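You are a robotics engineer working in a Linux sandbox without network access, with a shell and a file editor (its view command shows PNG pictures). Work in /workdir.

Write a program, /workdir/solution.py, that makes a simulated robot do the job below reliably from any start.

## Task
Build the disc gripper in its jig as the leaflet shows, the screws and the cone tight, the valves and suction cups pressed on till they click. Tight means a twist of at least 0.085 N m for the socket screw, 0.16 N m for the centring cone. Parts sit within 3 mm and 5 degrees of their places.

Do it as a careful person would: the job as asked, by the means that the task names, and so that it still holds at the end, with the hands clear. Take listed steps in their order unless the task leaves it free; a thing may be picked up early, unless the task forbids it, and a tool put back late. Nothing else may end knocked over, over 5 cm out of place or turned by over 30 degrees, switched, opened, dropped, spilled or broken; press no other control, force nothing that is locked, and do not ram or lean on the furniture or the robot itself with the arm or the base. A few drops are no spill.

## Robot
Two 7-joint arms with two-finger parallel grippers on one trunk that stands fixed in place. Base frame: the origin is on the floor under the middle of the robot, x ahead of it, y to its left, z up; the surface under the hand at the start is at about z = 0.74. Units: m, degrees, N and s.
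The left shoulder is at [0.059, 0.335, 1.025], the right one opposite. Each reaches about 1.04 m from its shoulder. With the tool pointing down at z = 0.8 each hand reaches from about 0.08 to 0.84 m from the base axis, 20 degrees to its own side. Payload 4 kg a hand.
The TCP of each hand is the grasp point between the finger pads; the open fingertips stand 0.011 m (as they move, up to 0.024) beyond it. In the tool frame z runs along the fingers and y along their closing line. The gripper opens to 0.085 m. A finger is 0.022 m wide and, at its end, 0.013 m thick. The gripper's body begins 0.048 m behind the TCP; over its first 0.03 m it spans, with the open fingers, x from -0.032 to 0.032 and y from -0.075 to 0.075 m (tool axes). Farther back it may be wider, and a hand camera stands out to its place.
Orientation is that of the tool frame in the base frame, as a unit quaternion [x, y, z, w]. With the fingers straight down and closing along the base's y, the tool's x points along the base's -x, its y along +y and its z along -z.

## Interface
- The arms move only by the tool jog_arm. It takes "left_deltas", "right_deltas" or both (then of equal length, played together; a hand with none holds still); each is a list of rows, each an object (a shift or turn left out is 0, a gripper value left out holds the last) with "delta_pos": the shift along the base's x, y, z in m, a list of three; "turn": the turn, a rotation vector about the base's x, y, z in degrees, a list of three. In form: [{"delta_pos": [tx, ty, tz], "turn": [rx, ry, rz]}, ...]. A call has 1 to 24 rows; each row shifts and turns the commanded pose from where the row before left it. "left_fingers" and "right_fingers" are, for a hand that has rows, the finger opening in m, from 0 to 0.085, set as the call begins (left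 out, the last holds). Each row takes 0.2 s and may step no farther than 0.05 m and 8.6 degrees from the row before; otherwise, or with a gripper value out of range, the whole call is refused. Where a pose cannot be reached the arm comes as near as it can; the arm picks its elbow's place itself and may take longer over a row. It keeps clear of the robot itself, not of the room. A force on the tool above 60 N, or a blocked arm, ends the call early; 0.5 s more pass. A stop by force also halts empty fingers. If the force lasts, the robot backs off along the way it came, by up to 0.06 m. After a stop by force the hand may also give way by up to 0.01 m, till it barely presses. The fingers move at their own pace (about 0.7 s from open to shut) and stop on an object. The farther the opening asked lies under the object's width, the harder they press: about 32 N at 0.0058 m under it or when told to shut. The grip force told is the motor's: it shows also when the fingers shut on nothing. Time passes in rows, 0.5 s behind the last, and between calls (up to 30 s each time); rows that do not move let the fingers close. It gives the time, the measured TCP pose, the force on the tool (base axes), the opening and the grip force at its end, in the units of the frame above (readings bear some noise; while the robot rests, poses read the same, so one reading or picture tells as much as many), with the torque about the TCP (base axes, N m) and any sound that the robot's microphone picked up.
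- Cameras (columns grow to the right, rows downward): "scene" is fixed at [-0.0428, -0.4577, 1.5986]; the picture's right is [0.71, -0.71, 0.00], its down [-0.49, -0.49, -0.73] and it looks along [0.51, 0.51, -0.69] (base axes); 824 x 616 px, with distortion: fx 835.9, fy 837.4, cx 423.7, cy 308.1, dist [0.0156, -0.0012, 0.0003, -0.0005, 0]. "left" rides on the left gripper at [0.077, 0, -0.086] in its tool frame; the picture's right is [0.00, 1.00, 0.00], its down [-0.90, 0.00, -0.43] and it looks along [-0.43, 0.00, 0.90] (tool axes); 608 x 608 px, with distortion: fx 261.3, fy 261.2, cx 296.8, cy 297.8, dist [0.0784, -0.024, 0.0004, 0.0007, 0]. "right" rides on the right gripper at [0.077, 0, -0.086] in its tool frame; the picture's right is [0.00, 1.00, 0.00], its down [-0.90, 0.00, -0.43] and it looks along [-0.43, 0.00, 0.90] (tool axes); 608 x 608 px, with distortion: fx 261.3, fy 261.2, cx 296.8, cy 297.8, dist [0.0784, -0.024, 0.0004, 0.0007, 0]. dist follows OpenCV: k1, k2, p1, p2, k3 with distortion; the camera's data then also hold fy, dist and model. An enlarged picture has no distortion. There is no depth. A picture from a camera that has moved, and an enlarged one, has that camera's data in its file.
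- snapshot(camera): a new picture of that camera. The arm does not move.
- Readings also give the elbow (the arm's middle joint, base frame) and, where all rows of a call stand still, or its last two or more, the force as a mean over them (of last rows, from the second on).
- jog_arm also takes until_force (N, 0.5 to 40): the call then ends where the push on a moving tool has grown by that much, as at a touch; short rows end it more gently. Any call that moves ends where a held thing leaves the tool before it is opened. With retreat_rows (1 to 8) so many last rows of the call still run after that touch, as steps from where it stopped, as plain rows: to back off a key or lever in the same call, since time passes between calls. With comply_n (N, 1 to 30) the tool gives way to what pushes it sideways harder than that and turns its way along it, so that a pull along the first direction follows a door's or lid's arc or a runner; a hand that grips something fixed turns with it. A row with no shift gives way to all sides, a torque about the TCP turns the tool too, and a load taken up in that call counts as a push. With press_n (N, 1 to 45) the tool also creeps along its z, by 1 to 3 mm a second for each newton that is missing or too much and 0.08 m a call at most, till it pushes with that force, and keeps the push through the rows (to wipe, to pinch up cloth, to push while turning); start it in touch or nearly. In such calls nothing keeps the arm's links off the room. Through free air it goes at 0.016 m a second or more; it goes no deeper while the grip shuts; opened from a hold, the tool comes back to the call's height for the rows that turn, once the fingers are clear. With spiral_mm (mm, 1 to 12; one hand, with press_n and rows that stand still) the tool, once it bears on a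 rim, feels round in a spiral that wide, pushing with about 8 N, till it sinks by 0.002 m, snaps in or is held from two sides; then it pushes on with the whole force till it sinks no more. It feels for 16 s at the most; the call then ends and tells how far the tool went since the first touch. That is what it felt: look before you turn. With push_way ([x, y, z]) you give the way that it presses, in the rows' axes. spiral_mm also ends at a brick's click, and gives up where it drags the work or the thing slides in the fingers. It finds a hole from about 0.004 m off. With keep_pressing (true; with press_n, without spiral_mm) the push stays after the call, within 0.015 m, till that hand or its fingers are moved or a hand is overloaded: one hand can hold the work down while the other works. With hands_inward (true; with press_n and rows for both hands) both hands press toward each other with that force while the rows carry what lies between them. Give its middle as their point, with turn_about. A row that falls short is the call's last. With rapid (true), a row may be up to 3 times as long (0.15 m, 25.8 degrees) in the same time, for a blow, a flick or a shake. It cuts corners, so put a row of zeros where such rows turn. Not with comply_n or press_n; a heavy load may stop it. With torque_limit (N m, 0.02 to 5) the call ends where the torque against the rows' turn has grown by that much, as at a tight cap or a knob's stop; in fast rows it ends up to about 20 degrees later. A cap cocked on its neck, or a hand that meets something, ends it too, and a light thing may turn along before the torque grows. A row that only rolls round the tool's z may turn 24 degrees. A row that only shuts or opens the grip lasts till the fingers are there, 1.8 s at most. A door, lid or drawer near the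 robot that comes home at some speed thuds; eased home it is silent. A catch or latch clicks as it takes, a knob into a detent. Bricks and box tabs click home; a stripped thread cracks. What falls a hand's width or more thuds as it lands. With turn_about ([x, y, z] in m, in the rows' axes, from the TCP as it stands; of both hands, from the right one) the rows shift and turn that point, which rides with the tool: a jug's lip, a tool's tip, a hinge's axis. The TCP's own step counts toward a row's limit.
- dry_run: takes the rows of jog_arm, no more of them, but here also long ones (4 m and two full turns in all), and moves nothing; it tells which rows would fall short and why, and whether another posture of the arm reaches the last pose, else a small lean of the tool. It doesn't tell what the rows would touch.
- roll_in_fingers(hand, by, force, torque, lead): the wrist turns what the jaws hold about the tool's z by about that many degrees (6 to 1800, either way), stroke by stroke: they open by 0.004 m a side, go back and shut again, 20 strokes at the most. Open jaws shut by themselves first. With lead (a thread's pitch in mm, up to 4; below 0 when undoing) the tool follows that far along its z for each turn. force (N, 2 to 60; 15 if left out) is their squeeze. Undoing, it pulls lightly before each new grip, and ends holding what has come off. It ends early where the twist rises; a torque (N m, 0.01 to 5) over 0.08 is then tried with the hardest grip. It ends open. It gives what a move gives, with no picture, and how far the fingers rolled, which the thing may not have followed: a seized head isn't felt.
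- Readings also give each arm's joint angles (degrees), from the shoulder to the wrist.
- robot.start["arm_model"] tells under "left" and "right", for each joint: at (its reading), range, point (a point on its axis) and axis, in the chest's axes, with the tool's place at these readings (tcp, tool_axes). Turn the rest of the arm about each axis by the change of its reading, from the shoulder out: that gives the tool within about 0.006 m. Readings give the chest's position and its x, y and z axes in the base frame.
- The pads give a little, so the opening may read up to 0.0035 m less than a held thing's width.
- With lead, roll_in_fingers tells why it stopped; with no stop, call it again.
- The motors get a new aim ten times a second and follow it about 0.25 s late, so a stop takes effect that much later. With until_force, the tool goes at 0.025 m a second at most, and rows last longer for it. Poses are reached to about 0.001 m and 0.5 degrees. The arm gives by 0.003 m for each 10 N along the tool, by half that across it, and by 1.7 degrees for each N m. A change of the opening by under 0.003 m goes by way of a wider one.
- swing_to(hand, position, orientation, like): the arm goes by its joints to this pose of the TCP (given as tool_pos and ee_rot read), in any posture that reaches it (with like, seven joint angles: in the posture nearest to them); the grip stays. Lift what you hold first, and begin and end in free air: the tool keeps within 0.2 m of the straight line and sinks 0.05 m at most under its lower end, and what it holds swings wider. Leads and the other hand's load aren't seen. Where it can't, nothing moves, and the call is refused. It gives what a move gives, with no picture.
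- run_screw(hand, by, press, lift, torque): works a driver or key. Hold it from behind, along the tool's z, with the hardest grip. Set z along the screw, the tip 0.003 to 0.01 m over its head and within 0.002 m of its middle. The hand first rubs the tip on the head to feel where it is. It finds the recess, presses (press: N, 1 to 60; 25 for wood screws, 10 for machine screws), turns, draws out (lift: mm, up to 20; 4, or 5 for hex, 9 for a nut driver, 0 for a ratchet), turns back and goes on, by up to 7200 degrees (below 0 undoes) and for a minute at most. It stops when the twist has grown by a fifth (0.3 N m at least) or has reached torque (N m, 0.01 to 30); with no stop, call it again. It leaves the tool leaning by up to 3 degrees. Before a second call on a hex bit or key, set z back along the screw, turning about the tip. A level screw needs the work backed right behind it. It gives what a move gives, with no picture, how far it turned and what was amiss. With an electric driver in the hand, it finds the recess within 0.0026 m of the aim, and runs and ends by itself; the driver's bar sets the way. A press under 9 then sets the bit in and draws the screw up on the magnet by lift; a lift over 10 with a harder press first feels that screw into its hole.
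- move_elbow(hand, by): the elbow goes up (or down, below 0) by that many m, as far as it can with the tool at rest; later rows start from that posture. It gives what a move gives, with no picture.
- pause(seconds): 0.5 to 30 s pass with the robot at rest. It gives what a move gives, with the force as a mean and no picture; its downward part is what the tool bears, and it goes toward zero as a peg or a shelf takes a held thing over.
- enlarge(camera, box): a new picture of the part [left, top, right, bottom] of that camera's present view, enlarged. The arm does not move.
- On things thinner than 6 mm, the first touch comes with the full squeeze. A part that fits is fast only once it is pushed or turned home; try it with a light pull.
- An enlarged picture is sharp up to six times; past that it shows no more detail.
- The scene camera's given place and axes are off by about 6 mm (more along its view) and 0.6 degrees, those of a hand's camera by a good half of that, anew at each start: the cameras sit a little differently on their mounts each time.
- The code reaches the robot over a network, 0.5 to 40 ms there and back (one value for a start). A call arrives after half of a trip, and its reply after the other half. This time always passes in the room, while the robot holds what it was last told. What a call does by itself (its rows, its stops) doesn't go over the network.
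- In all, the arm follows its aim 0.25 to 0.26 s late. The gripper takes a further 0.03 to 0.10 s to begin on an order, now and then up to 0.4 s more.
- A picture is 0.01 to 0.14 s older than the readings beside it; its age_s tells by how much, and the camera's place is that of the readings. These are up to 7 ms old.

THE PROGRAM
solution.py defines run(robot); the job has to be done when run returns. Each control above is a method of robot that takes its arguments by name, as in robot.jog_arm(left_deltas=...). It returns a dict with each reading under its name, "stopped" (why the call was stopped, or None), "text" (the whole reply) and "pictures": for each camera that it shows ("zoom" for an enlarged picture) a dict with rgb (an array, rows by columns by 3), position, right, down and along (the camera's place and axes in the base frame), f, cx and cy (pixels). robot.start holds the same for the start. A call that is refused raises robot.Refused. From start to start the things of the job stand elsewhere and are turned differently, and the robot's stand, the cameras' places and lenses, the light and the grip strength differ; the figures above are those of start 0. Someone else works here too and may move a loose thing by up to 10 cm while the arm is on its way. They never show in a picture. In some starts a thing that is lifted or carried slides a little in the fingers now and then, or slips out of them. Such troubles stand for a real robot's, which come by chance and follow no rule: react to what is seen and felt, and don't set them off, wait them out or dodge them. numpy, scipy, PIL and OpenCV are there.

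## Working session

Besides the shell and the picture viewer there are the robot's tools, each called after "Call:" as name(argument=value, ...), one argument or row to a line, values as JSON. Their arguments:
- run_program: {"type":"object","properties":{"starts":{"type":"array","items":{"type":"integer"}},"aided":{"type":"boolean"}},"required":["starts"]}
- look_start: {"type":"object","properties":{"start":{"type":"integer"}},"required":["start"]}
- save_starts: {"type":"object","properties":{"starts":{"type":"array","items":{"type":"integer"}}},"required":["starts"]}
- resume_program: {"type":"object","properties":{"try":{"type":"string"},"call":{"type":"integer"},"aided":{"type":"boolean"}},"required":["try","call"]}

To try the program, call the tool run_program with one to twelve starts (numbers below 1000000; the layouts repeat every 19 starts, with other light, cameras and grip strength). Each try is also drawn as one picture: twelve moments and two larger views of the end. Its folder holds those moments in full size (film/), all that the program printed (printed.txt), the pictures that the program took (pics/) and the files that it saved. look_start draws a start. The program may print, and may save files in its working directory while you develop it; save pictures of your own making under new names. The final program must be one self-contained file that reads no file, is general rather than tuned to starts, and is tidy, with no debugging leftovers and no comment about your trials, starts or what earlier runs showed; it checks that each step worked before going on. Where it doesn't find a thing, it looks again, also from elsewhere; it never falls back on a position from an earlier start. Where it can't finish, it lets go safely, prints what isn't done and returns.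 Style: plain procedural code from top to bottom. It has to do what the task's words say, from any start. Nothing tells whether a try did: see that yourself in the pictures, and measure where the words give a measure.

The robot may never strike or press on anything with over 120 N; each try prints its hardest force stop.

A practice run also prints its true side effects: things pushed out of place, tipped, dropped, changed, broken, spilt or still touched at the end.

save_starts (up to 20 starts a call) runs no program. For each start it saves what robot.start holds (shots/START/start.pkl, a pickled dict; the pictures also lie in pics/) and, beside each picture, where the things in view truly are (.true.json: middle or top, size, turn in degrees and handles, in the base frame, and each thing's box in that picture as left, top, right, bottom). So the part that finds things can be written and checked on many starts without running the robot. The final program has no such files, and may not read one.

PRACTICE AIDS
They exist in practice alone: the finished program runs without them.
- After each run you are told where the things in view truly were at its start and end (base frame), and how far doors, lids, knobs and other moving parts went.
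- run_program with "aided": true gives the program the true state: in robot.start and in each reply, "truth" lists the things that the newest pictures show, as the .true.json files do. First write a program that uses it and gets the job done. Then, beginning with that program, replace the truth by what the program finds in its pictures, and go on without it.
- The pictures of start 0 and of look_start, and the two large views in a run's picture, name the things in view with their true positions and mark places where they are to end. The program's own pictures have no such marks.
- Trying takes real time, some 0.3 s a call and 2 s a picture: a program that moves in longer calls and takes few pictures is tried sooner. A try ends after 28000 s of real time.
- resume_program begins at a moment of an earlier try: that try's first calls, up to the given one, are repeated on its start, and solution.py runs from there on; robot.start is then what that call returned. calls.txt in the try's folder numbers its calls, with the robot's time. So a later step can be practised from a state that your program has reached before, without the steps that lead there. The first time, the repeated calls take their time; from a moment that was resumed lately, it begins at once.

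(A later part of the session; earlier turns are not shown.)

Call:
run_program(
  starts=[131,132,133,134,135,136,137,138,139,140,141,142],
)

```text
start 131: the program ran to its end; ended at 1823 s after 675 calls; force stops 0; side effects: none; picture: runs/046_start131/film.png
truly, at the start (base frame, m): wrist block middle [0.392, 0.156, 0.765], turned -16.0 degrees; cross plate middle [0.535, 0.246, 0.759], turned -173.0 degrees; coil spring middle [0.402, 0.063, 0.751], turned -14.0 degrees; coil spring middle [0.469, -0.281, 0.751], turned 125.0 degrees; coil spring middle [0.471, -0.125, 0.751], turned 175.0 degrees; coil spring middle [0.585, -0.116, 0.751], turned 178.0 degrees; socket screw middle [0.638, -0.17, 0.775], turned -90.0 degrees; socket screw middle [0.638, -0.21, 0.775], turned -90.0 degrees; centring cone middle [0.481, 0.432, 0.764], turned 179.0 degrees; red air valve middle [0.636, 0.39, 0.752], turned -124.0 degrees; red air valve middle [0.563, 0.096, 0.752], turned 44.0 degrees; red air valve middle [0.612, 0.0, 0.752], turned -135.0 degrees; red air valve middle [0.642, 0.151, 0.752], turned 22.0 degrees; suction cup middle [0.5, 0.122, 0.751], turned -11.0 degrees; suction cup middle [0.418, -0.257, 0.751], turned 171.0 degrees; suction cup middle [0.467, -0.08, 0.751], turned 152.0 degrees
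truly, at the end (base frame, m): wrist block middle [0.518, 0.02, 0.79], turned -90.0 degrees; cross plate middle [0.518, 0.02, 0.822], turned 180.0 degrees; coil spring middle [0.57, -0.032, 0.821], turned -5.0 degrees; coil spring middle [0.466, -0.033, 0.821], turned 144.0 degrees; coil spring middle [0.57, 0.072, 0.821], turned 145.0 degrees; coil spring middle [0.466, 0.072, 0.821], turned -155.0 degrees; socket screw middle [0.518, 0.039, 0.805], turned -109.0 degrees; socket screw middle [0.518, 0.001, 0.805], turned -118.0 degrees; centring cone middle [0.518, 0.02, 0.835], turned 179.0 degrees; red air valve middle [0.55, -0.012, 0.823], turned 84.0 degrees; red air valve middle [0.55, 0.051, 0.823], turned 31.0 degrees; red air valve middle [0.486, 0.052, 0.823], turned 91.0 degrees; red air valve middle [0.486, -0.012, 0.823], turned 19.0 degrees; suction cup middle [0.57, -0.033, 0.844], turned 20.0 degrees; suction cup middle [0.466, 0.072, 0.844], turned 172.0 degrees; suction cup middle [0.571, 0.072, 0.844], turned 122.0 degrees
Trying again, as the plate has slipped from the fingers.
Trying again, as the key has shifted in the fingers.
Trying again, as the key needs a fresh grip.
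Trying again, as the valve has slipped from the fingers.

start 132: the program ran to its end; ended at 1872 s after 699 calls; force stops 0; side effects: none; picture: runs/046_start132/film.png
truly, at the start (base frame, m): wrist block middle [0.428, -0.073, 0.765], turned -49.0 degrees; cross plate middle [0.525, 0.524, 0.759], turned -129.0 degrees; coil spring middle [0.405, -0.276, 0.751], turned -41.0 degrees; coil spring middle [0.417, 0.118, 0.751], turned -149.0 degrees; coil spring middle [0.558, -0.295, 0.751], turned 4.0 degrees; coil spring middle [0.532, -0.115, 0.751], turned -105.0 degrees; socket screw middle [0.638, -0.12, 0.775], turned -90.0 degrees; socket screw middle [0.638, -0.16, 0.775], turned -90.0 degrees; centring cone middle [0.488, 0.278, 0.764], turned 88.0 degrees; red air valve middle [0.581, 0.351, 0.752], turned -2.0 degrees; red air valve middle [0.432, 0.237, 0.752], turned 157.0 degrees; red air valve middle [0.592, 0.279, 0.752], turned -132.0 degrees; red air valve middle [0.657, 0.161, 0.752], turned -28.0 degrees; suction cup middle [0.608, -0.04, 0.751], turned 139.0 degrees; suction cup middle [0.432, -0.235, 0.751], turned 83.0 degrees; suction cup middle [0.513, -0.189, 0.751], turned 6.0 degrees
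truly, at the end (base frame, m): wrist block middle [0.518, 0.07, 0.79], turned -90.0 degrees; cross plate middle [0.518, 0.07, 0.822], turned 180.0 degrees; coil spring middle [0.57, 0.018, 0.821], turned -102.0 degrees; coil spring middle [0.467, 0.123, 0.821], turned 33.0 degrees; coil spring middle [0.466, 0.019, 0.821], turned -146.0 degrees; coil spring middle [0.57, 0.122, 0.821], turned -102.0 degrees; socket screw middle [0.518, 0.051, 0.805], turned -180.0 degrees; socket screw middle [0.518, 0.089, 0.805], turned 69.0 degrees; centring cone middle [0.518, 0.07, 0.835], turned 88.0 degrees; red air valve middle [0.487, 0.102, 0.823], turned 19.0 degrees; red air valve middle [0.486, 0.039, 0.823], turned 157.0 degrees; red air valve middle [0.55, 0.102, 0.823], turned -99.0 degrees; red air valve middle [0.55, 0.038, 0.823], turned -40.0 degrees; suction cup middle [0.571, 0.123, 0.844], turned 112.0 degrees; suction cup middle [0.466, 0.123, 0.844], turned 85.0 degrees; suction cup middle [0.466, 0.018, 0.844], turned 37.0 degrees
Trying again, as the screw stands askew.
Trying again, as the valve is not where it was.
Trying again, as the valve does not click home.

start 133: the program ran to its end; ended at 1709 s after 632 calls; force stops 0; side effects: none; picture: runs/046_start133/film.png
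truly, at the start (base frame, m): wrist block middle [0.47, 0.121, 0.765], turned -127.0 degrees; cross plate middle [0.603, 0.335, 0.759], turned -65.0 degrees; coil spring middle [0.561, -0.187, 0.751], turned -10.0 degrees; coil spring middle [0.35, -0.256, 0.751], turned -157.0 degrees; coil spring middle [0.601, -0.078, 0.751], turned 79.0 degrees; coil spring middle [0.649, -0.153, 0.751], turned -12.0 degrees; socket screw middle [0.588, -0.17, 0.775], turned -90.0 degrees; socket screw middle [0.588, -0.21, 0.775], turned -90.0 degrees; centring cone middle [0.421, 0.384, 0.764], turned 123.0 degrees; red air valve middle [0.547, 0.186, 0.752], turned 161.0 degrees; red air valve middle [0.389, 0.22, 0.752], turned 163.0 degrees; red air valve middle [0.372, 0.478, 0.752], turned -36.0 degrees; red air valve middle [0.58, -0.005, 0.752], turned -48.0 degrees; suction cup middle [0.593, 0.196, 0.751], turned -33.0 degrees; suction cup middle [0.651, -0.09, 0.751], turned 74.0 degrees; suction cup middle [0.62, 0.037, 0.751], turned 99.0 degrees
truly, at the end (base frame, m): wrist block middle [0.468, 0.02, 0.79], turned -90.0 degrees; cross plate middle [0.468, 0.02, 0.822], turned -89.0 degrees; coil spring middle [0.416, -0.032, 0.821], turned 174.0 degrees; coil spring middle [0.52, -0.032, 0.821], turned -147.0 degrees; coil spring middle [0.519, 0.072, 0.821], turned 83.0 degrees; coil spring middle [0.415, 0.071, 0.821], turned 129.0 degrees; socket screw middle [0.468, 0.001, 0.805], turned -108.0 degrees; socket screw middle [0.468, 0.039, 0.805], turned 57.0 degrees; centring cone middle [0.468, 0.02, 0.835], turned 124.0 degrees; red air valve middle [0.436, 0.051, 0.823], turned 145.0 degrees; red air valve middle [0.499, 0.052, 0.823], turned 174.0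 degrees; red air valve middle [0.5, -0.012, 0.823], turned -93.0 degrees; red air valve middle [0.437, -0.012, 0.823], turned 164.0 degrees; suction cup middle [0.416, -0.033, 0.844], turned -33.0 degrees; suction cup middle [0.52, 0.073, 0.844], turned 105.0 degrees; suction cup middle [0.521, -0.032, 0.844], turned 98.0 degrees
Trying again, as the spring is in the way of the fingers.

start 134: the program ran to its end; ended at 2053 s after 771 calls; force stops 0; side effects: none; picture: runs/046_start134/film.png
truly, at the start (base frame, m): wrist block middle [0.541, 0.095, 0.765], turned -26.0 degrees; cross plate middle [0.559, 0.342, 0.759], turned -81.0 degrees; coil spring middle [0.652, -0.447, 0.751], turned -53.0 degrees; coil spring middle [0.523, -0.369, 0.751], turned -37.0 degrees; coil spring middle [0.611, -0.133, 0.751], turned -3.0 degrees; coil spring middle [0.523, -0.15, 0.751], turned 147.0 degrees; socket screw middle [0.688, -0.22, 0.775], turned -90.0 degrees; socket screw middle [0.688, -0.26, 0.775], turned -90.0 degrees; centring cone middle [0.715, 0.002, 0.764], turned 151.0 degrees; red air valve middle [0.463, 0.057, 0.752], turned 48.0 degrees; red air valve middle [0.45, 0.11, 0.752], turned -50.0 degrees; red air valve middle [0.611, 0.043, 0.752], turned -166.0 degrees; red air valve middle [0.686, 0.07, 0.752], turned 94.0 degrees; suction cup middle [0.591, -0.192, 0.751], turned -81.0 degrees; suction cup middle [0.471, -0.153, 0.751], turned 91.0 degrees; suction cup middle [0.656, -0.079, 0.751], turned 69.0 degrees
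truly, at the end (base frame, m): wrist block middle [0.568, -0.03, 0.79], turned -90.0 degrees; cross plate middle [0.568, -0.029, 0.822], turned -180.0 degrees; coil spring middle [0.62, -0.081, 0.821], turned -40.0 degrees; coil spring middle [0.62, 0.023, 0.821], turned -38.0 degrees; coil spring middle [0.516, 0.022, 0.821], turned 22.0 degrees; coil spring middle [0.516, -0.081, 0.821], turned 102.0 degrees; socket screw middle [0.568, -0.011, 0.805], turned 72.0 degrees; socket screw middle [0.568, -0.049, 0.805], turned -109.0 degrees; centring cone middle [0.568, -0.029, 0.835], turned 47.0 degrees; red air valve middle [0.6, 0.003, 0.823], turned 80.0 degrees; red air valve middle [0.6, -0.061, 0.823], turned -50.0 degrees; red air valve middle [0.536, 0.002, 0.823], turned 147.0 degrees; red air valve middle [0.537, -0.061, 0.823], turned 94.0 degrees; suction cup middle [0.515, 0.023, 0.844], turned -81.0 degrees; suction cup middle [0.621, -0.081, 0.844], turned 135.0 degrees; suction cup middle [0.62, 0.024, 0.844], turned -104.0 degrees
Trying again, as the key has shifted in the fingers.
Trying again, as the key has shifted in the fingers.
Trying again, as the key needs a fresh grip.
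Trying again, as the key has shifted in the fingers.
Trying again, as the valve does not click home.
Trying again, as the cup has slipped from the fingers.
Trying again, as the right arm was stopped: stopped in row 1 (right hand): the held thing left the tool; the commanded pose is now the measured one.

start 135: the program ran to its end; ended at 1918 s after 720 calls; force stops 0; side effects: none; picture: runs/046_start135/film.png
truly, at the start (base frame, m): wrist block middle [0.379, 0.034, 0.765], turned 84.0 degrees; cross plate middle [0.471, 0.168, 0.759], turned 1.0 degrees; coil spring middle [0.342, -0.072, 0.751], turned -77.0 degrees; coil spring middle [0.626, -0.078, 0.751], turned -41.0 degrees; coil spring middle [0.588, -0.197, 0.751], turned 79.0 degrees; coil spring middle [0.44, -0.533, 0.751], turned -53.0 degrees; socket screw middle [0.588, -0.32, 0.775], turned -90.0 degrees; socket screw middle [0.588, -0.36, 0.775], turned -90.0 degrees; centring cone middle [0.352, -0.211, 0.764], turned -59.0 degrees; red air valve middle [0.532, -0.032, 0.752], turned 64.0 degrees; red air valve middle [0.368, 0.279, 0.752], turned -144.0 degrees; red air valve middle [0.516, -0.09, 0.752], turned -133.0 degrees; red air valve middle [0.445, -0.005, 0.752], turned 37.0 degrees; suction cup middle [0.444, -0.244, 0.751], turned 89.0 degrees; suction cup middle [0.391, -0.401, 0.751], turned -94.0 degrees; suction cup middle [0.607, -0.142, 0.751], turned 140.0 degrees
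truly, at the end (base frame, m): wrist block middle [0.468, -0.13, 0.79], turned 90.0 degrees; cross plate middle [0.468, -0.13, 0.822], turned 0.0 degrees; coil spring middle [0.521, -0.078, 0.821], turned 70.0 degrees; coil spring middle [0.417, -0.182, 0.821], turned -126.0 degrees; coil spring middle [0.521, -0.182, 0.821], turned 57.0 degrees; coil spring middle [0.416, -0.078, 0.821], turned -79.0 degrees; socket screw middle [0.468, -0.149, 0.805], turned 71.0 degrees; socket screw middle [0.468, -0.111, 0.805], turned 59.0 degrees; centring cone middle [0.468, -0.13, 0.835], turned -58.0 degrees; red air valve middle [0.437, -0.162, 0.823], turned 48.0 degrees; red air valve middle [0.5, -0.162, 0.823], turned -145.0 degrees; red air valve middle [0.5, -0.098, 0.823], turned -46.0 degrees; red air valve middle [0.436, -0.098, 0.823], turned 84.0 degrees; suction cup middle [0.416, -0.182, 0.844], turned -121.0 degrees; suction cup middle [0.416, -0.078, 0.844], turned -92.0 degrees; suction cup middle [0.521, -0.077, 0.844], turned 136.0 degrees
Trying again, as the key has shifted in the fingers.
Trying again, as the key finds no recess.
Trying again, as the cone is not where it was.

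start 136: the program ran to its end; ended at 1679 s after 616 calls; force stops 0; side effects: none; picture: runs/046_start136/film.png
truly, at the start (base frame, m): wrist block middle [0.636, -0.101, 0.765], turned 17.0 degrees; cross plate middle [0.611, 0.221, 0.759], turned 91.0 degrees; coil spring middle [0.727, -0.108, 0.751], turned -129.0 degrees; coil spring middle [0.634, -0.19, 0.751], turned -137.0 degrees; coil spring middle [0.62, -0.282, 0.751], turned 90.0 degrees; coil spring middle [0.518, -0.47, 0.751], turned 159.0 degrees; socket screw middle [0.688, -0.27, 0.775], turned -90.0 degrees; socket screw middle [0.688, -0.31, 0.775], turned -90.0 degrees; centring cone middle [0.545, -0.16, 0.764], turned 80.0 degrees; red air valve middle [0.505, 0.233, 0.752], turned -22.0 degrees; red air valve middle [0.613, 0.121, 0.752], turned 45.0 degrees; red air valve middle [0.461, 0.174, 0.752], turned 143.0 degrees; red air valve middle [0.469, 0.013, 0.752], turned 133.0 degrees; suction cup middle [0.509, -0.404, 0.751], turned -101.0 degrees; suction cup middle [0.496, -0.237, 0.751], turned 41.0 degrees; suction cup middle [0.6, 0.024, 0.751], turned 81.0 degrees
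truly, at the end (base frame, m): wrist block middle [0.568, -0.08, 0.79], turned 90.0 degrees; cross plate middle [0.568, -0.08, 0.822], turned 90.0 degrees; coil spring middle [0.62, -0.131, 0.821], turned -117.0 degrees; coil spring middle [0.516, -0.132, 0.821], turned 162.0 degrees; coil spring middle [0.619, -0.027, 0.821], turned 130.0 degrees; coil spring middle [0.516, -0.027, 0.821], turned 164.0 degrees; socket screw middle [0.568, -0.061, 0.805], turned 68.0 degrees; socket screw middle [0.568, -0.099, 0.805], turned -124.0 degrees; centring cone middle [0.568, -0.08, 0.835], turned -40.0 degrees; red air valve middle [0.6, -0.048, 0.823], turned -21.0 degrees; red air valve middle [0.536, -0.112, 0.823], turned 42.0 degrees; red air valve middle [0.536, -0.048, 0.823], turned 143.0 degrees; red air valve middle [0.6, -0.111, 0.823], turned 147.0 degrees; suction cup middle [0.62, -0.027, 0.844], turned -100.0 degrees; suction cup middle [0.515, -0.028, 0.844], turned 41.0 degrees; suction cup middle [0.621, -0.132, 0.844], turned 153.0 degrees

start 137: the program ran to its end; ended at 1370 s after 642 calls; force stops 0; side effects: none; picture: runs/046_start137/film.png
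truly, at the start (base frame, m): wrist block middle [0.411, 0.078, 0.765], turned -28.0 degrees; cross plate middle [0.623, 0.282, 0.759], turned -56.0 degrees; coil spring middle [0.681, -0.062, 0.751], turned -60.0 degrees; coil spring middle [0.476, -0.1, 0.751], turned 105.0 degrees; coil spring middle [0.442, -0.216, 0.751], turned 129.0 degrees; coil spring middle [0.435, -0.14, 0.751], turned -48.0 degrees; socket screw middle [0.638, -0.12, 0.775], turned -90.0 degrees; socket screw middle [0.638, -0.16, 0.775], turned -90.0 degrees; centring cone middle [0.693, 0.039, 0.764], turned 132.0 degrees; red air valve middle [0.474, 0.321, 0.752], turned -25.0 degrees; red air valve middle [0.6, 0.415, 0.752], turned 132.0 degrees; red air valve middle [0.416, 0.254, 0.752], turned 92.0 degrees; red air valve middle [0.582, 0.152, 0.752], turned 89.0 degrees; suction cup middle [0.701, -0.208, 0.751], turned 1.0 degrees; suction cup middle [0.527, -0.234, 0.751], turned 34.0 degrees; suction cup middle [0.386, -0.185, 0.751], turned -137.0 degrees
truly, at the end (base frame, m): wrist block middle [0.518, 0.07, 0.79], turned -90.0 degrees; cross plate middle [0.518, 0.07, 0.822], turned -89.0 degrees; coil spring middle [0.681, -0.062, 0.751], turned -60.0 degrees; coil spring middle [0.476, -0.1, 0.751], turned 105.0 degrees; socket screw middle [0.518, 0.051, 0.811], turned 131.0 degrees; socket screw middle [0.518, 0.089, 0.811], turned -73.0 degrees; red air valve middle [0.474, 0.321, 0.752], turned -25.0 degrees; red air valve middle [0.6, 0.415, 0.752], turned 132.0 degrees; red air valve middle [0.416, 0.254, 0.752], turned 92.0 degrees; red air valve middle [0.582, 0.152, 0.752], turned 89.0 degrees; suction cup middle [0.701, -0.208, 0.751], turned 1.0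 degrees; suction cup middle [0.386, -0.185, 0.751], turned -137.0 degrees; suction cup middle [0.415, -0.35, 0.751], turned 99.0 degrees; t-handle hex key middle [0.64, -0.225, 0.822], turned -90.0 degrees
Trying again, as the screw finds no opening.
Trying again, as the screw has shifted in the fingers.
Trying again, as the screw is not where it was.
Trying again, as the screw has shifted in the fingers.
Trying again, as the plate is not seen.
Trying again, as the plate is not seen.
Trying again, as the plate is not seen.
Trying again, as the screw's head is not seen.
Trying again, as the screw's head is not seen.
Trying again, as the screw's head is not seen.
Trying again, as the screw's head is not seen.
Trying again, as the screw's head is not seen.
Trying again, as the screw's head is not seen.
Trying again, as the screw's head is not seen.
Trying again, as the screw's head is not seen.
Trying again, as the screw's head is not seen.
Trying again, as the screw's head is not seen.
Trying again, as the screw's head is not seen.
Trying again, as the screw's head is not seen.
Trying again, as the screw's head is not seen.
Trying again, as the screw's head is not seen.
Trying again, as the screw's head is not seen.
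Trying again, as the screw's head is not seen.
Trying again, as the screw's head is not seen.
Stopped, as a step keeps failing. Still to do: screw the plate down and put the key back; screw the cone on; press the valves on; set the springs on the posts; press the cups on.

start 138: the program ran to its end; ended at 1422 s after 708 calls; force stops 0; side effects: none; picture: runs/046_start138/film.png
truly, at the start (base frame, m): wrist block middle [0.73, 0.129, 0.765], turned -156.0 degrees; cross plate middle [0.638, 0.529, 0.759], turned 73.0 degrees; coil spring middle [0.455, 0.158, 0.751], turned 55.0 degrees; coil spring middle [0.527, 0.037, 0.751], turned -4.0 degrees; coil spring middle [0.498, -0.03, 0.751], turned 139.0 degrees; coil spring middle [0.546, -0.03, 0.751], turned 108.0 degrees; socket screw middle [0.688, -0.07, 0.775], turned -90.0 degrees; socket screw middle [0.688, -0.11, 0.775], turned -90.0 degrees; centring cone middle [0.674, 0.265, 0.764], turned 103.0 degrees; red air valve middle [0.544, 0.336, 0.752], turned 94.0 degrees; red air valve middle [0.444, 0.443, 0.752], turned 40.0 degrees; red air valve middle [0.556, 0.254, 0.752], turned -82.0 degrees; red air valve middle [0.518, 0.1, 0.752], turned 116.0 degrees; suction cup middle [0.673, 0.048, 0.751], turned -25.0 degrees; suction cup middle [0.464, 0.115, 0.751], turned 129.0 degrees; suction cup middle [0.514, -0.232, 0.751], turned -125.0 degrees
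truly, at the end (base frame, m): wrist block middle [0.586, -0.025, 0.766], turned -158.0 degrees; cross plate middle [0.594, -0.045, 0.793], turned 22.0 degrees; coil spring middle [0.455, 0.158, 0.751], turned 55.0 degrees; coil spring middle [0.527, 0.037, 0.751], turned -4.0 degrees; coil spring middle [0.498, -0.03, 0.751], turned 139.0 degrees; coil spring middle [0.593, -0.095, 0.751], turned 53.0 degrees; socket screw middle [0.574, -0.045, 0.782], turned -171.0 degrees; socket screw middle [0.609, -0.031, 0.782], turned -3.0 degrees; centring cone middle [0.674, 0.265, 0.764], turned 103.0 degrees; red air valve middle [0.544, 0.336, 0.752], turned 94.0 degrees; red air valve middle [0.444, 0.443, 0.752], turned 40.0 degrees; red air valve middle [0.556, 0.254, 0.752], turned -82.0 degrees; red air valve middle [0.467, -0.161, 0.752], turned -35.0 degrees; suction cup middle [0.673, 0.048, 0.751], turned -25.0 degrees; suction cup middle [0.464, 0.115, 0.751], turned 129.0 degrees; suction cup middle [0.458, -0.087, 0.751], turned -60.0 degrees
Trying again, as the screw has slipped from the fingers.
Trying again, as the screw is in the way of the fingers.
Trying again, as the screw is in the way of the fingers.
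Trying again, as the screw lies where no hand can get at it.
Trying again, as the screw lies where no hand can get at it.
Trying again, as the screw is in the way of the fingers.
Trying again, as the screw is in the way of the fingers.
Trying again, as the cup is not where it was.
Trying again, as the spring is not where it was.
Trying again, as the screw is in the way of the fingers.
Trying again, as the screw is not where it was.
Trying again, as the screw lies where no hand can get at it.
Trying again, as the screw is in the way of the fingers.
Trying again, as the screw lies where no hand can get at it.
Trying again, as the screw is in the way of the fingers.
Trying again, as the screw is in the way of the fingers.
Trying again, as the screw is in the way of the fingers.
Trying again, as the screw is not where it was.
Trying again, as the screw is not where it was.
Trying again, as the left arm was stopped: stopped in row 5 (left hand): the held thing left the tool; the commanded pose is now the measured one.
Stopped, as a step keeps failing. Still to do: screw the plate down and put the key back; screw the cone on; press the valves on; set the springs on the posts; press the cups on.

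start 139: the program ran to its end; ended at 1740 s after 654 calls; force stops 0; side effects: none; picture: runs/046_start139/film.png
truly, at the start (base frame, m): wrist block middle [0.392, 0.127, 0.765], turned -81.0 degrees; cross plate middle [0.536, 0.253, 0.759], turned 117.0 degrees; coil spring middle [0.581, 0.095, 0.751], turned -134.0 degrees; coil spring middle [0.444, -0.174, 0.751], turned -148.0 degrees; coil spring middle [0.516, -0.413, 0.751], turned 97.0 degrees; coil spring middle [0.534, -0.366, 0.751], turned -72.0 degrees; socket screw middle [0.588, -0.17, 0.775], turned -90.0 degrees; socket screw middle [0.588, -0.21, 0.775], turned -90.0 degrees; centring cone middle [0.39, 0.276, 0.764], turned 115.0 degrees; red air valve middle [0.375, 0.362, 0.752], turned -93.0 degrees; red air valve middle [0.379, 0.217, 0.752], turned 74.0 degrees; red air valve middle [0.35, 0.458, 0.752], turned -18.0 degrees; red air valve middle [0.531, 0.107, 0.752], turned -101.0 degrees; suction cup middle [0.536, -0.08, 0.751], turned -60.0 degrees; suction cup middle [0.47, -0.097, 0.751], turned -169.0 degrees; suction cup middle [0.617, 0.041, 0.751], turned -39.0 degrees
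truly, at the end (base frame, m): wrist block middle [0.468, 0.02, 0.79], turned -90.0 degrees; cross plate middle [0.468, 0.02, 0.822], turned 90.0 degrees; coil spring middle [0.52, -0.032, 0.821], turned -124.0 degrees; coil spring middle [0.416, 0.071, 0.821], turned -144.0 degrees; coil spring middle [0.521, 0.071, 0.821], turned 142.0 degrees; coil spring middle [0.416, -0.032, 0.821], turned 39.0 degrees; socket screw middle [0.468, 0.039, 0.805], turned -112.0 degrees; socket screw middle [0.468, 0.001, 0.805], turned -112.0 degrees; centring cone middle [0.468, 0.02, 0.835], turned 113.0 degrees; red air valve middle [0.436, -0.012, 0.823], turned -96.0 degrees; red air valve middle [0.436, 0.052, 0.823], turned 74.0 degrees; red air valve middle [0.5, 0.051, 0.823], turned -19.0 degrees; red air valve middle [0.5, -0.012, 0.823], turned 125.0 degrees; suction cup middle [0.52, -0.033, 0.844], turned -59.0 degrees; suction cup middle [0.521, 0.072, 0.844], turned -32.0 degrees; suction cup middle [0.416, 0.072, 0.844], turned -36.0 degrees
Trying again, as the key has shifted in the fingers.
Trying again, as the key needs a fresh grip.
Trying again, as the key has shifted in the fingers.

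start 140: the program ran to its end; ended at 2054 s after 762 calls; force stops 0; side effects: none; picture: runs/046_start140/film.png
truly, at the start (base frame, m): wrist block middle [0.606, 0.345, 0.765], turned -121.0 degrees; cross plate middle [0.765, -0.036, 0.759], turned 1.0 degrees; coil spring middle [0.569, -0.184, 0.751], turned 152.0 degrees; coil spring middle [0.577, -0.503, 0.751], turned 171.0 degrees; coil spring middle [0.485, -0.054, 0.751], turned 125.0 degrees; coil spring middle [0.542, -0.133, 0.751], turned 138.0 degrees; socket screw middle [0.738, -0.27, 0.775], turned -90.0 degrees; socket screw middle [0.738, -0.31, 0.775], turned -90.0 degrees; centring cone middle [0.691, 0.101, 0.764], turned -142.0 degrees; red air valve middle [0.487, 0.237, 0.752], turned -90.0 degrees; red air valve middle [0.74, 0.094, 0.752], turned 5.0 degrees; red air valve middle [0.615, 0.098, 0.752], turned -98.0 degrees; red air valve middle [0.588, 0.264, 0.752], turned 24.0 degrees; suction cup middle [0.532, -0.293, 0.751], turned -23.0 degrees; suction cup middle [0.735, -0.199, 0.751], turned -128.0 degrees; suction cup middle [0.585, -0.406, 0.751], turned 30.0 degrees
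truly, at the end (base frame, m): wrist block middle [0.618, -0.08, 0.79], turned -90.0 degrees; cross plate middle [0.618, -0.079, 0.822], turned 179.0 degrees; coil spring middle [0.567, -0.027, 0.821], turned -12.0 degrees; coil spring middle [0.67, -0.132, 0.821], turned 172.0 degrees; coil spring middle [0.565, -0.131, 0.821], turned 122.0 degrees; coil spring middle [0.671, -0.028, 0.821], turned -41.0 degrees; socket screw middle [0.618, -0.099, 0.805], turned 68.0 degrees; socket screw middle [0.618, -0.061, 0.805], turned 61.0 degrees; centring cone middle [0.618, -0.079, 0.835], turned -98.0 degrees; red air valve middle [0.586, -0.111, 0.823], turned -91.0 degrees; red air valve middle [0.65, -0.112, 0.823], turned 3.0 degrees; red air valve middle [0.65, -0.048, 0.823], turned -22.0 degrees; red air valve middle [0.587, -0.047, 0.823], turned -6.0 degrees; suction cup middle [0.671, -0.028, 0.844], turned -23.0 degrees; suction cup middle [0.565, -0.131, 0.844], turned -160.0 degrees; suction cup middle [0.566, -0.027, 0.844], turned -61.0 degrees
Trying again, as the plate has slipped from the fingers.
Trying again, as the key has shifted in the fingers.
Trying again, as the key has shifted in the fingers.
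Trying again, as the key has shifted in the fingers.
Trying again, as the key needs a fresh grip.
Trying again, as the key has shifted in the fingers.
Trying again, as the key needs a fresh grip.
Trying again, as the spring is not where it was.
Trying again, as the cup does not click home.
Trying again, as the cup does not go in.

start 141: the program ran to its end; ended at 1628 s after 580 calls; force stops 0; side effects: none; picture: runs/046_start141/film.png
truly, at the start (base frame, m): wrist block middle [0.573, 0.141, 0.765], turned -123.0 degrees; cross plate middle [0.616, 0.288, 0.759], turned -5.0 degrees; coil spring middle [0.621, -0.044, 0.751], turned 31.0 degrees; coil spring middle [0.499, -0.14, 0.751], turned 61.0 degrees; coil spring middle [0.442, -0.1, 0.751], turned -104.0 degrees; coil spring middle [0.382, -0.122, 0.751], turned 56.0 degrees; socket screw middle [0.638, -0.17, 0.775], turned -90.0 degrees; socket screw middle [0.638, -0.21, 0.775], turned -90.0 degrees; centring cone middle [0.62, -0.093, 0.764], turned 106.0 degrees; red air valve middle [0.379, 0.309, 0.752], turned 74.0 degrees; red air valve middle [0.524, 0.307, 0.752], turned -90.0 degrees; red air valve middle [0.387, 0.379, 0.752], turned 84.0 degrees; red air valve middle [0.684, 0.014, 0.752], turned 54.0 degrees; suction cup middle [0.399, 0.106, 0.751], turned -151.0 degrees; suction cup middle [0.426, -0.276, 0.751], turned 125.0 degrees; suction cup middle [0.615, 0.061, 0.751], turned -141.0 degrees
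truly, at the end (base frame, m): wrist block middle [0.518, 0.02, 0.79], turned -90.0 degrees; cross plate middle [0.518, 0.02, 0.822], turned -90.0 degrees; coil spring middle [0.466, -0.032, 0.821], turned 85.0 degrees; coil spring middle [0.57, -0.032, 0.821], turned 56.0 degrees; coil spring middle [0.466, 0.072, 0.821], turned -39.0 degrees; coil spring middle [0.57, 0.071, 0.821], turned 55.0 degrees; socket screw middle [0.518, 0.039, 0.805], turned -114.0 degrees; socket screw middle [0.518, 0.001, 0.805], turned -111.0 degrees; centring cone middle [0.518, 0.02, 0.835], turned 106.0 degrees; red air valve middle [0.55, -0.012, 0.823], turned 46.0 degrees; red air valve middle [0.486, 0.052, 0.823], turned -121.0 degrees; red air valve middle [0.486, -0.012, 0.823], turned 83.0 degrees; red air valve middle [0.55, 0.052, 0.823], turned 85.0 degrees; suction cup middle [0.57, -0.033, 0.844], turned -136.0 degrees; suction cup middle [0.571, 0.072, 0.844], turned 123.0 degrees; suction cup middle [0.466, 0.073, 0.844], turned -141.0 degrees
Trying again, as the key needs a fresh grip.

start 142: the program ran to its end; ended at 1736 s after 645 calls; force stops 0; side effects: none; picture: runs/046_start142/film.png
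truly, at the start (base frame, m): wrist block middle [0.47, 0.16, 0.765], turned -58.0 degrees; cross plate middle [0.6, 0.16, 0.759], turned -175.0 degrees; coil spring middle [0.513, -0.074, 0.751], turned -128.0 degrees; coil spring middle [0.779, -0.054, 0.751], turned -105.0 degrees; coil spring middle [0.461, -0.269, 0.751], turned -101.0 degrees; coil spring middle [0.728, -0.072, 0.751], turned -91.0 degrees; socket screw middle [0.688, -0.22, 0.775], turned -90.0 degrees; socket screw middle [0.688, -0.26, 0.775], turned -90.0 degrees; centring cone middle [0.531, -0.191, 0.764], turned -137.0 degrees; red air valve middle [0.459, 0.281, 0.752], turned -74.0 degrees; red air valve middle [0.606, 0.436, 0.752], turned 7.0 degrees; red air valve middle [0.504, 0.34, 0.752], turned 69.0 degrees; red air valve middle [0.648, 0.301, 0.752], turned -165.0 degrees; suction cup middle [0.635, -0.09, 0.751], turned 93.0 degrees; suction cup middle [0.729, -0.127, 0.751], turned 7.0 degrees; suction cup middle [0.462, -0.06, 0.751], turned 106.0 degrees
truly, at the end (base frame, m): wrist block middle [0.568, -0.03, 0.79], turned -91.0 degrees; cross plate middle [0.568, -0.03, 0.822], turned 179.0 degrees; coil spring middle [0.517, 0.023, 0.821], turned -128.0 degrees; coil spring middle [0.621, 0.021, 0.821], turned -128.0 degrees; coil spring middle [0.515, -0.081, 0.821], turned -90.0 degrees; coil spring middle [0.619, -0.083, 0.821], turned -83.0 degrees; socket screw middle [0.568, -0.011, 0.805], turned 71.0 degrees; socket screw middle [0.568, -0.049, 0.805], turned -93.0 degrees; centring cone middle [0.568, -0.03, 0.835], turned -139.0 degrees; red air valve middle [0.599, -0.063, 0.823], turned -78.0 degrees; red air valve middle [0.601, 0.001, 0.823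], turned 6.0 degrees; red air valve middle [0.536, -0.061, 0.823], turned 66.0 degrees; red air valve middle [0.537, 0.002, 0.823], turned 164.0 degrees; suction cup middle [0.622, 0.021, 0.844], turned 137.0 degrees; suction cup middle [0.619, -0.084, 0.844], turned 4.0 degrees; suction cup middle [0.517, 0.023, 0.844], turned -150.0 degrees
Trying again, as the key has shifted in the fingers.
```

```bash
cd /workdir && ls runs/046_start137 runs/046_start137/pics | head -30 && ls runs/046_start137/pics | wc -l && head -50 runs/046_start137/calls.txt | cut -c1-220; cat mz.py
```

```text
runs/046_start137:
calls.txt
film
film.png
pics
printed.txt
solution.py

runs/046_start137/pics:
000_left.json
000_left.png
000_right.json
000_right.png
000_scene.json
000_scene.png
003_zoom.json
003_zoom.png
007_zoom.json
007_zoom.png
010_zoom.json
010_zoom.png
012_zoom.json
012_zoom.png
015_zoom.json
015_zoom.png
018_zoom.json
018_zoom.png
020_zoom.json
020_zoom.png
023_zoom.json
350
1 3.0 s jog_arm
2 4.6 s jog_arm
3 4.6 s enlarge
4 7.9 s jog_arm
5 9.4 s jog_arm
6 9.5 s enlarge
7 13.7 s jog_arm
8 13.8 s enlarge
9 16.8 s jog_arm
10 16.8 s enlarge
11 20.0 s jog_arm
12 20.0 s enlarge
13 28.5 s jog_arm
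14 28.5 s enlarge
15 32.4 s jog_arm
16 32.4 s enlarge
17 44.1 s jog_arm
18 44.1 s enlarge
19 49.3 s jog_arm
20 53.1 s jog_arm
21 53.1 s enlarge
22 61.7 s jog_arm
23 61.7 s enlarge
24 66.1 s jog_arm
25 66.1 s enlarge
26 69.4 s jog_arm
27 69.4 s enlarge
28 74.3 s jog_arm
29 78.3 s jog_arm
30 78.3 s enlarge
31 80.2 s jog_arm
32 82.6 s jog_arm
33 84.3 s jog_arm
34 86.3 s jog_arm
35 89.7 s jog_arm
36 89.7 s enlarge
37 93.0 s enlarge
38 98.5 s jog_arm
39 102.2 s jog_arm
40 104.0 s jog_arm
41 105.7 s jog_arm
42 105.8 s enlarge
43 110.0 s jog_arm
44 110.0 s enlarge
45 113.9 s jog_arm
46 116.2 s jog_arm
47 118.9 s jog_arm
48 119.6 s jog_arm
49 121.6 s jog_arm
50 123.5 s jog_arm
import sys,glob,os,cv2,numpy as np,json
d=sys.argv[1]; a,b=int(sys.argv[2]),int(sys.argv[3]); step=int(sys.argv[4]) if len(sys.argv)>4 else 1
fs=sorted(glob.glob(d+'/pics/*_zoom.png'),key=lambda f:int(os.path.basename(f).split('_')[0]))
fs=[f for f in fs if a<=int(os.path.basename(f).split('_')[0])<=b][::step]
print(len(fs)); W=260; c=6
ims=[]
for f in fs:
    im=cv2.resize(cv2.imread(f),(W,W),interpolation=cv2.INTER_AREA); cv2.putText(im,os.path.basename(f).split('_')[0],(3,18),0,.6,(0,255,255),2); ims.append(im)
while len(ims)%c: ims.append(np.zeros((W,W,3),np.uint8))
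cv2.imwrite('/tmp/a.png',np.vstack([np.hstack(ims[i:i+c]) for i in range(0,len(ims),c)]))
```

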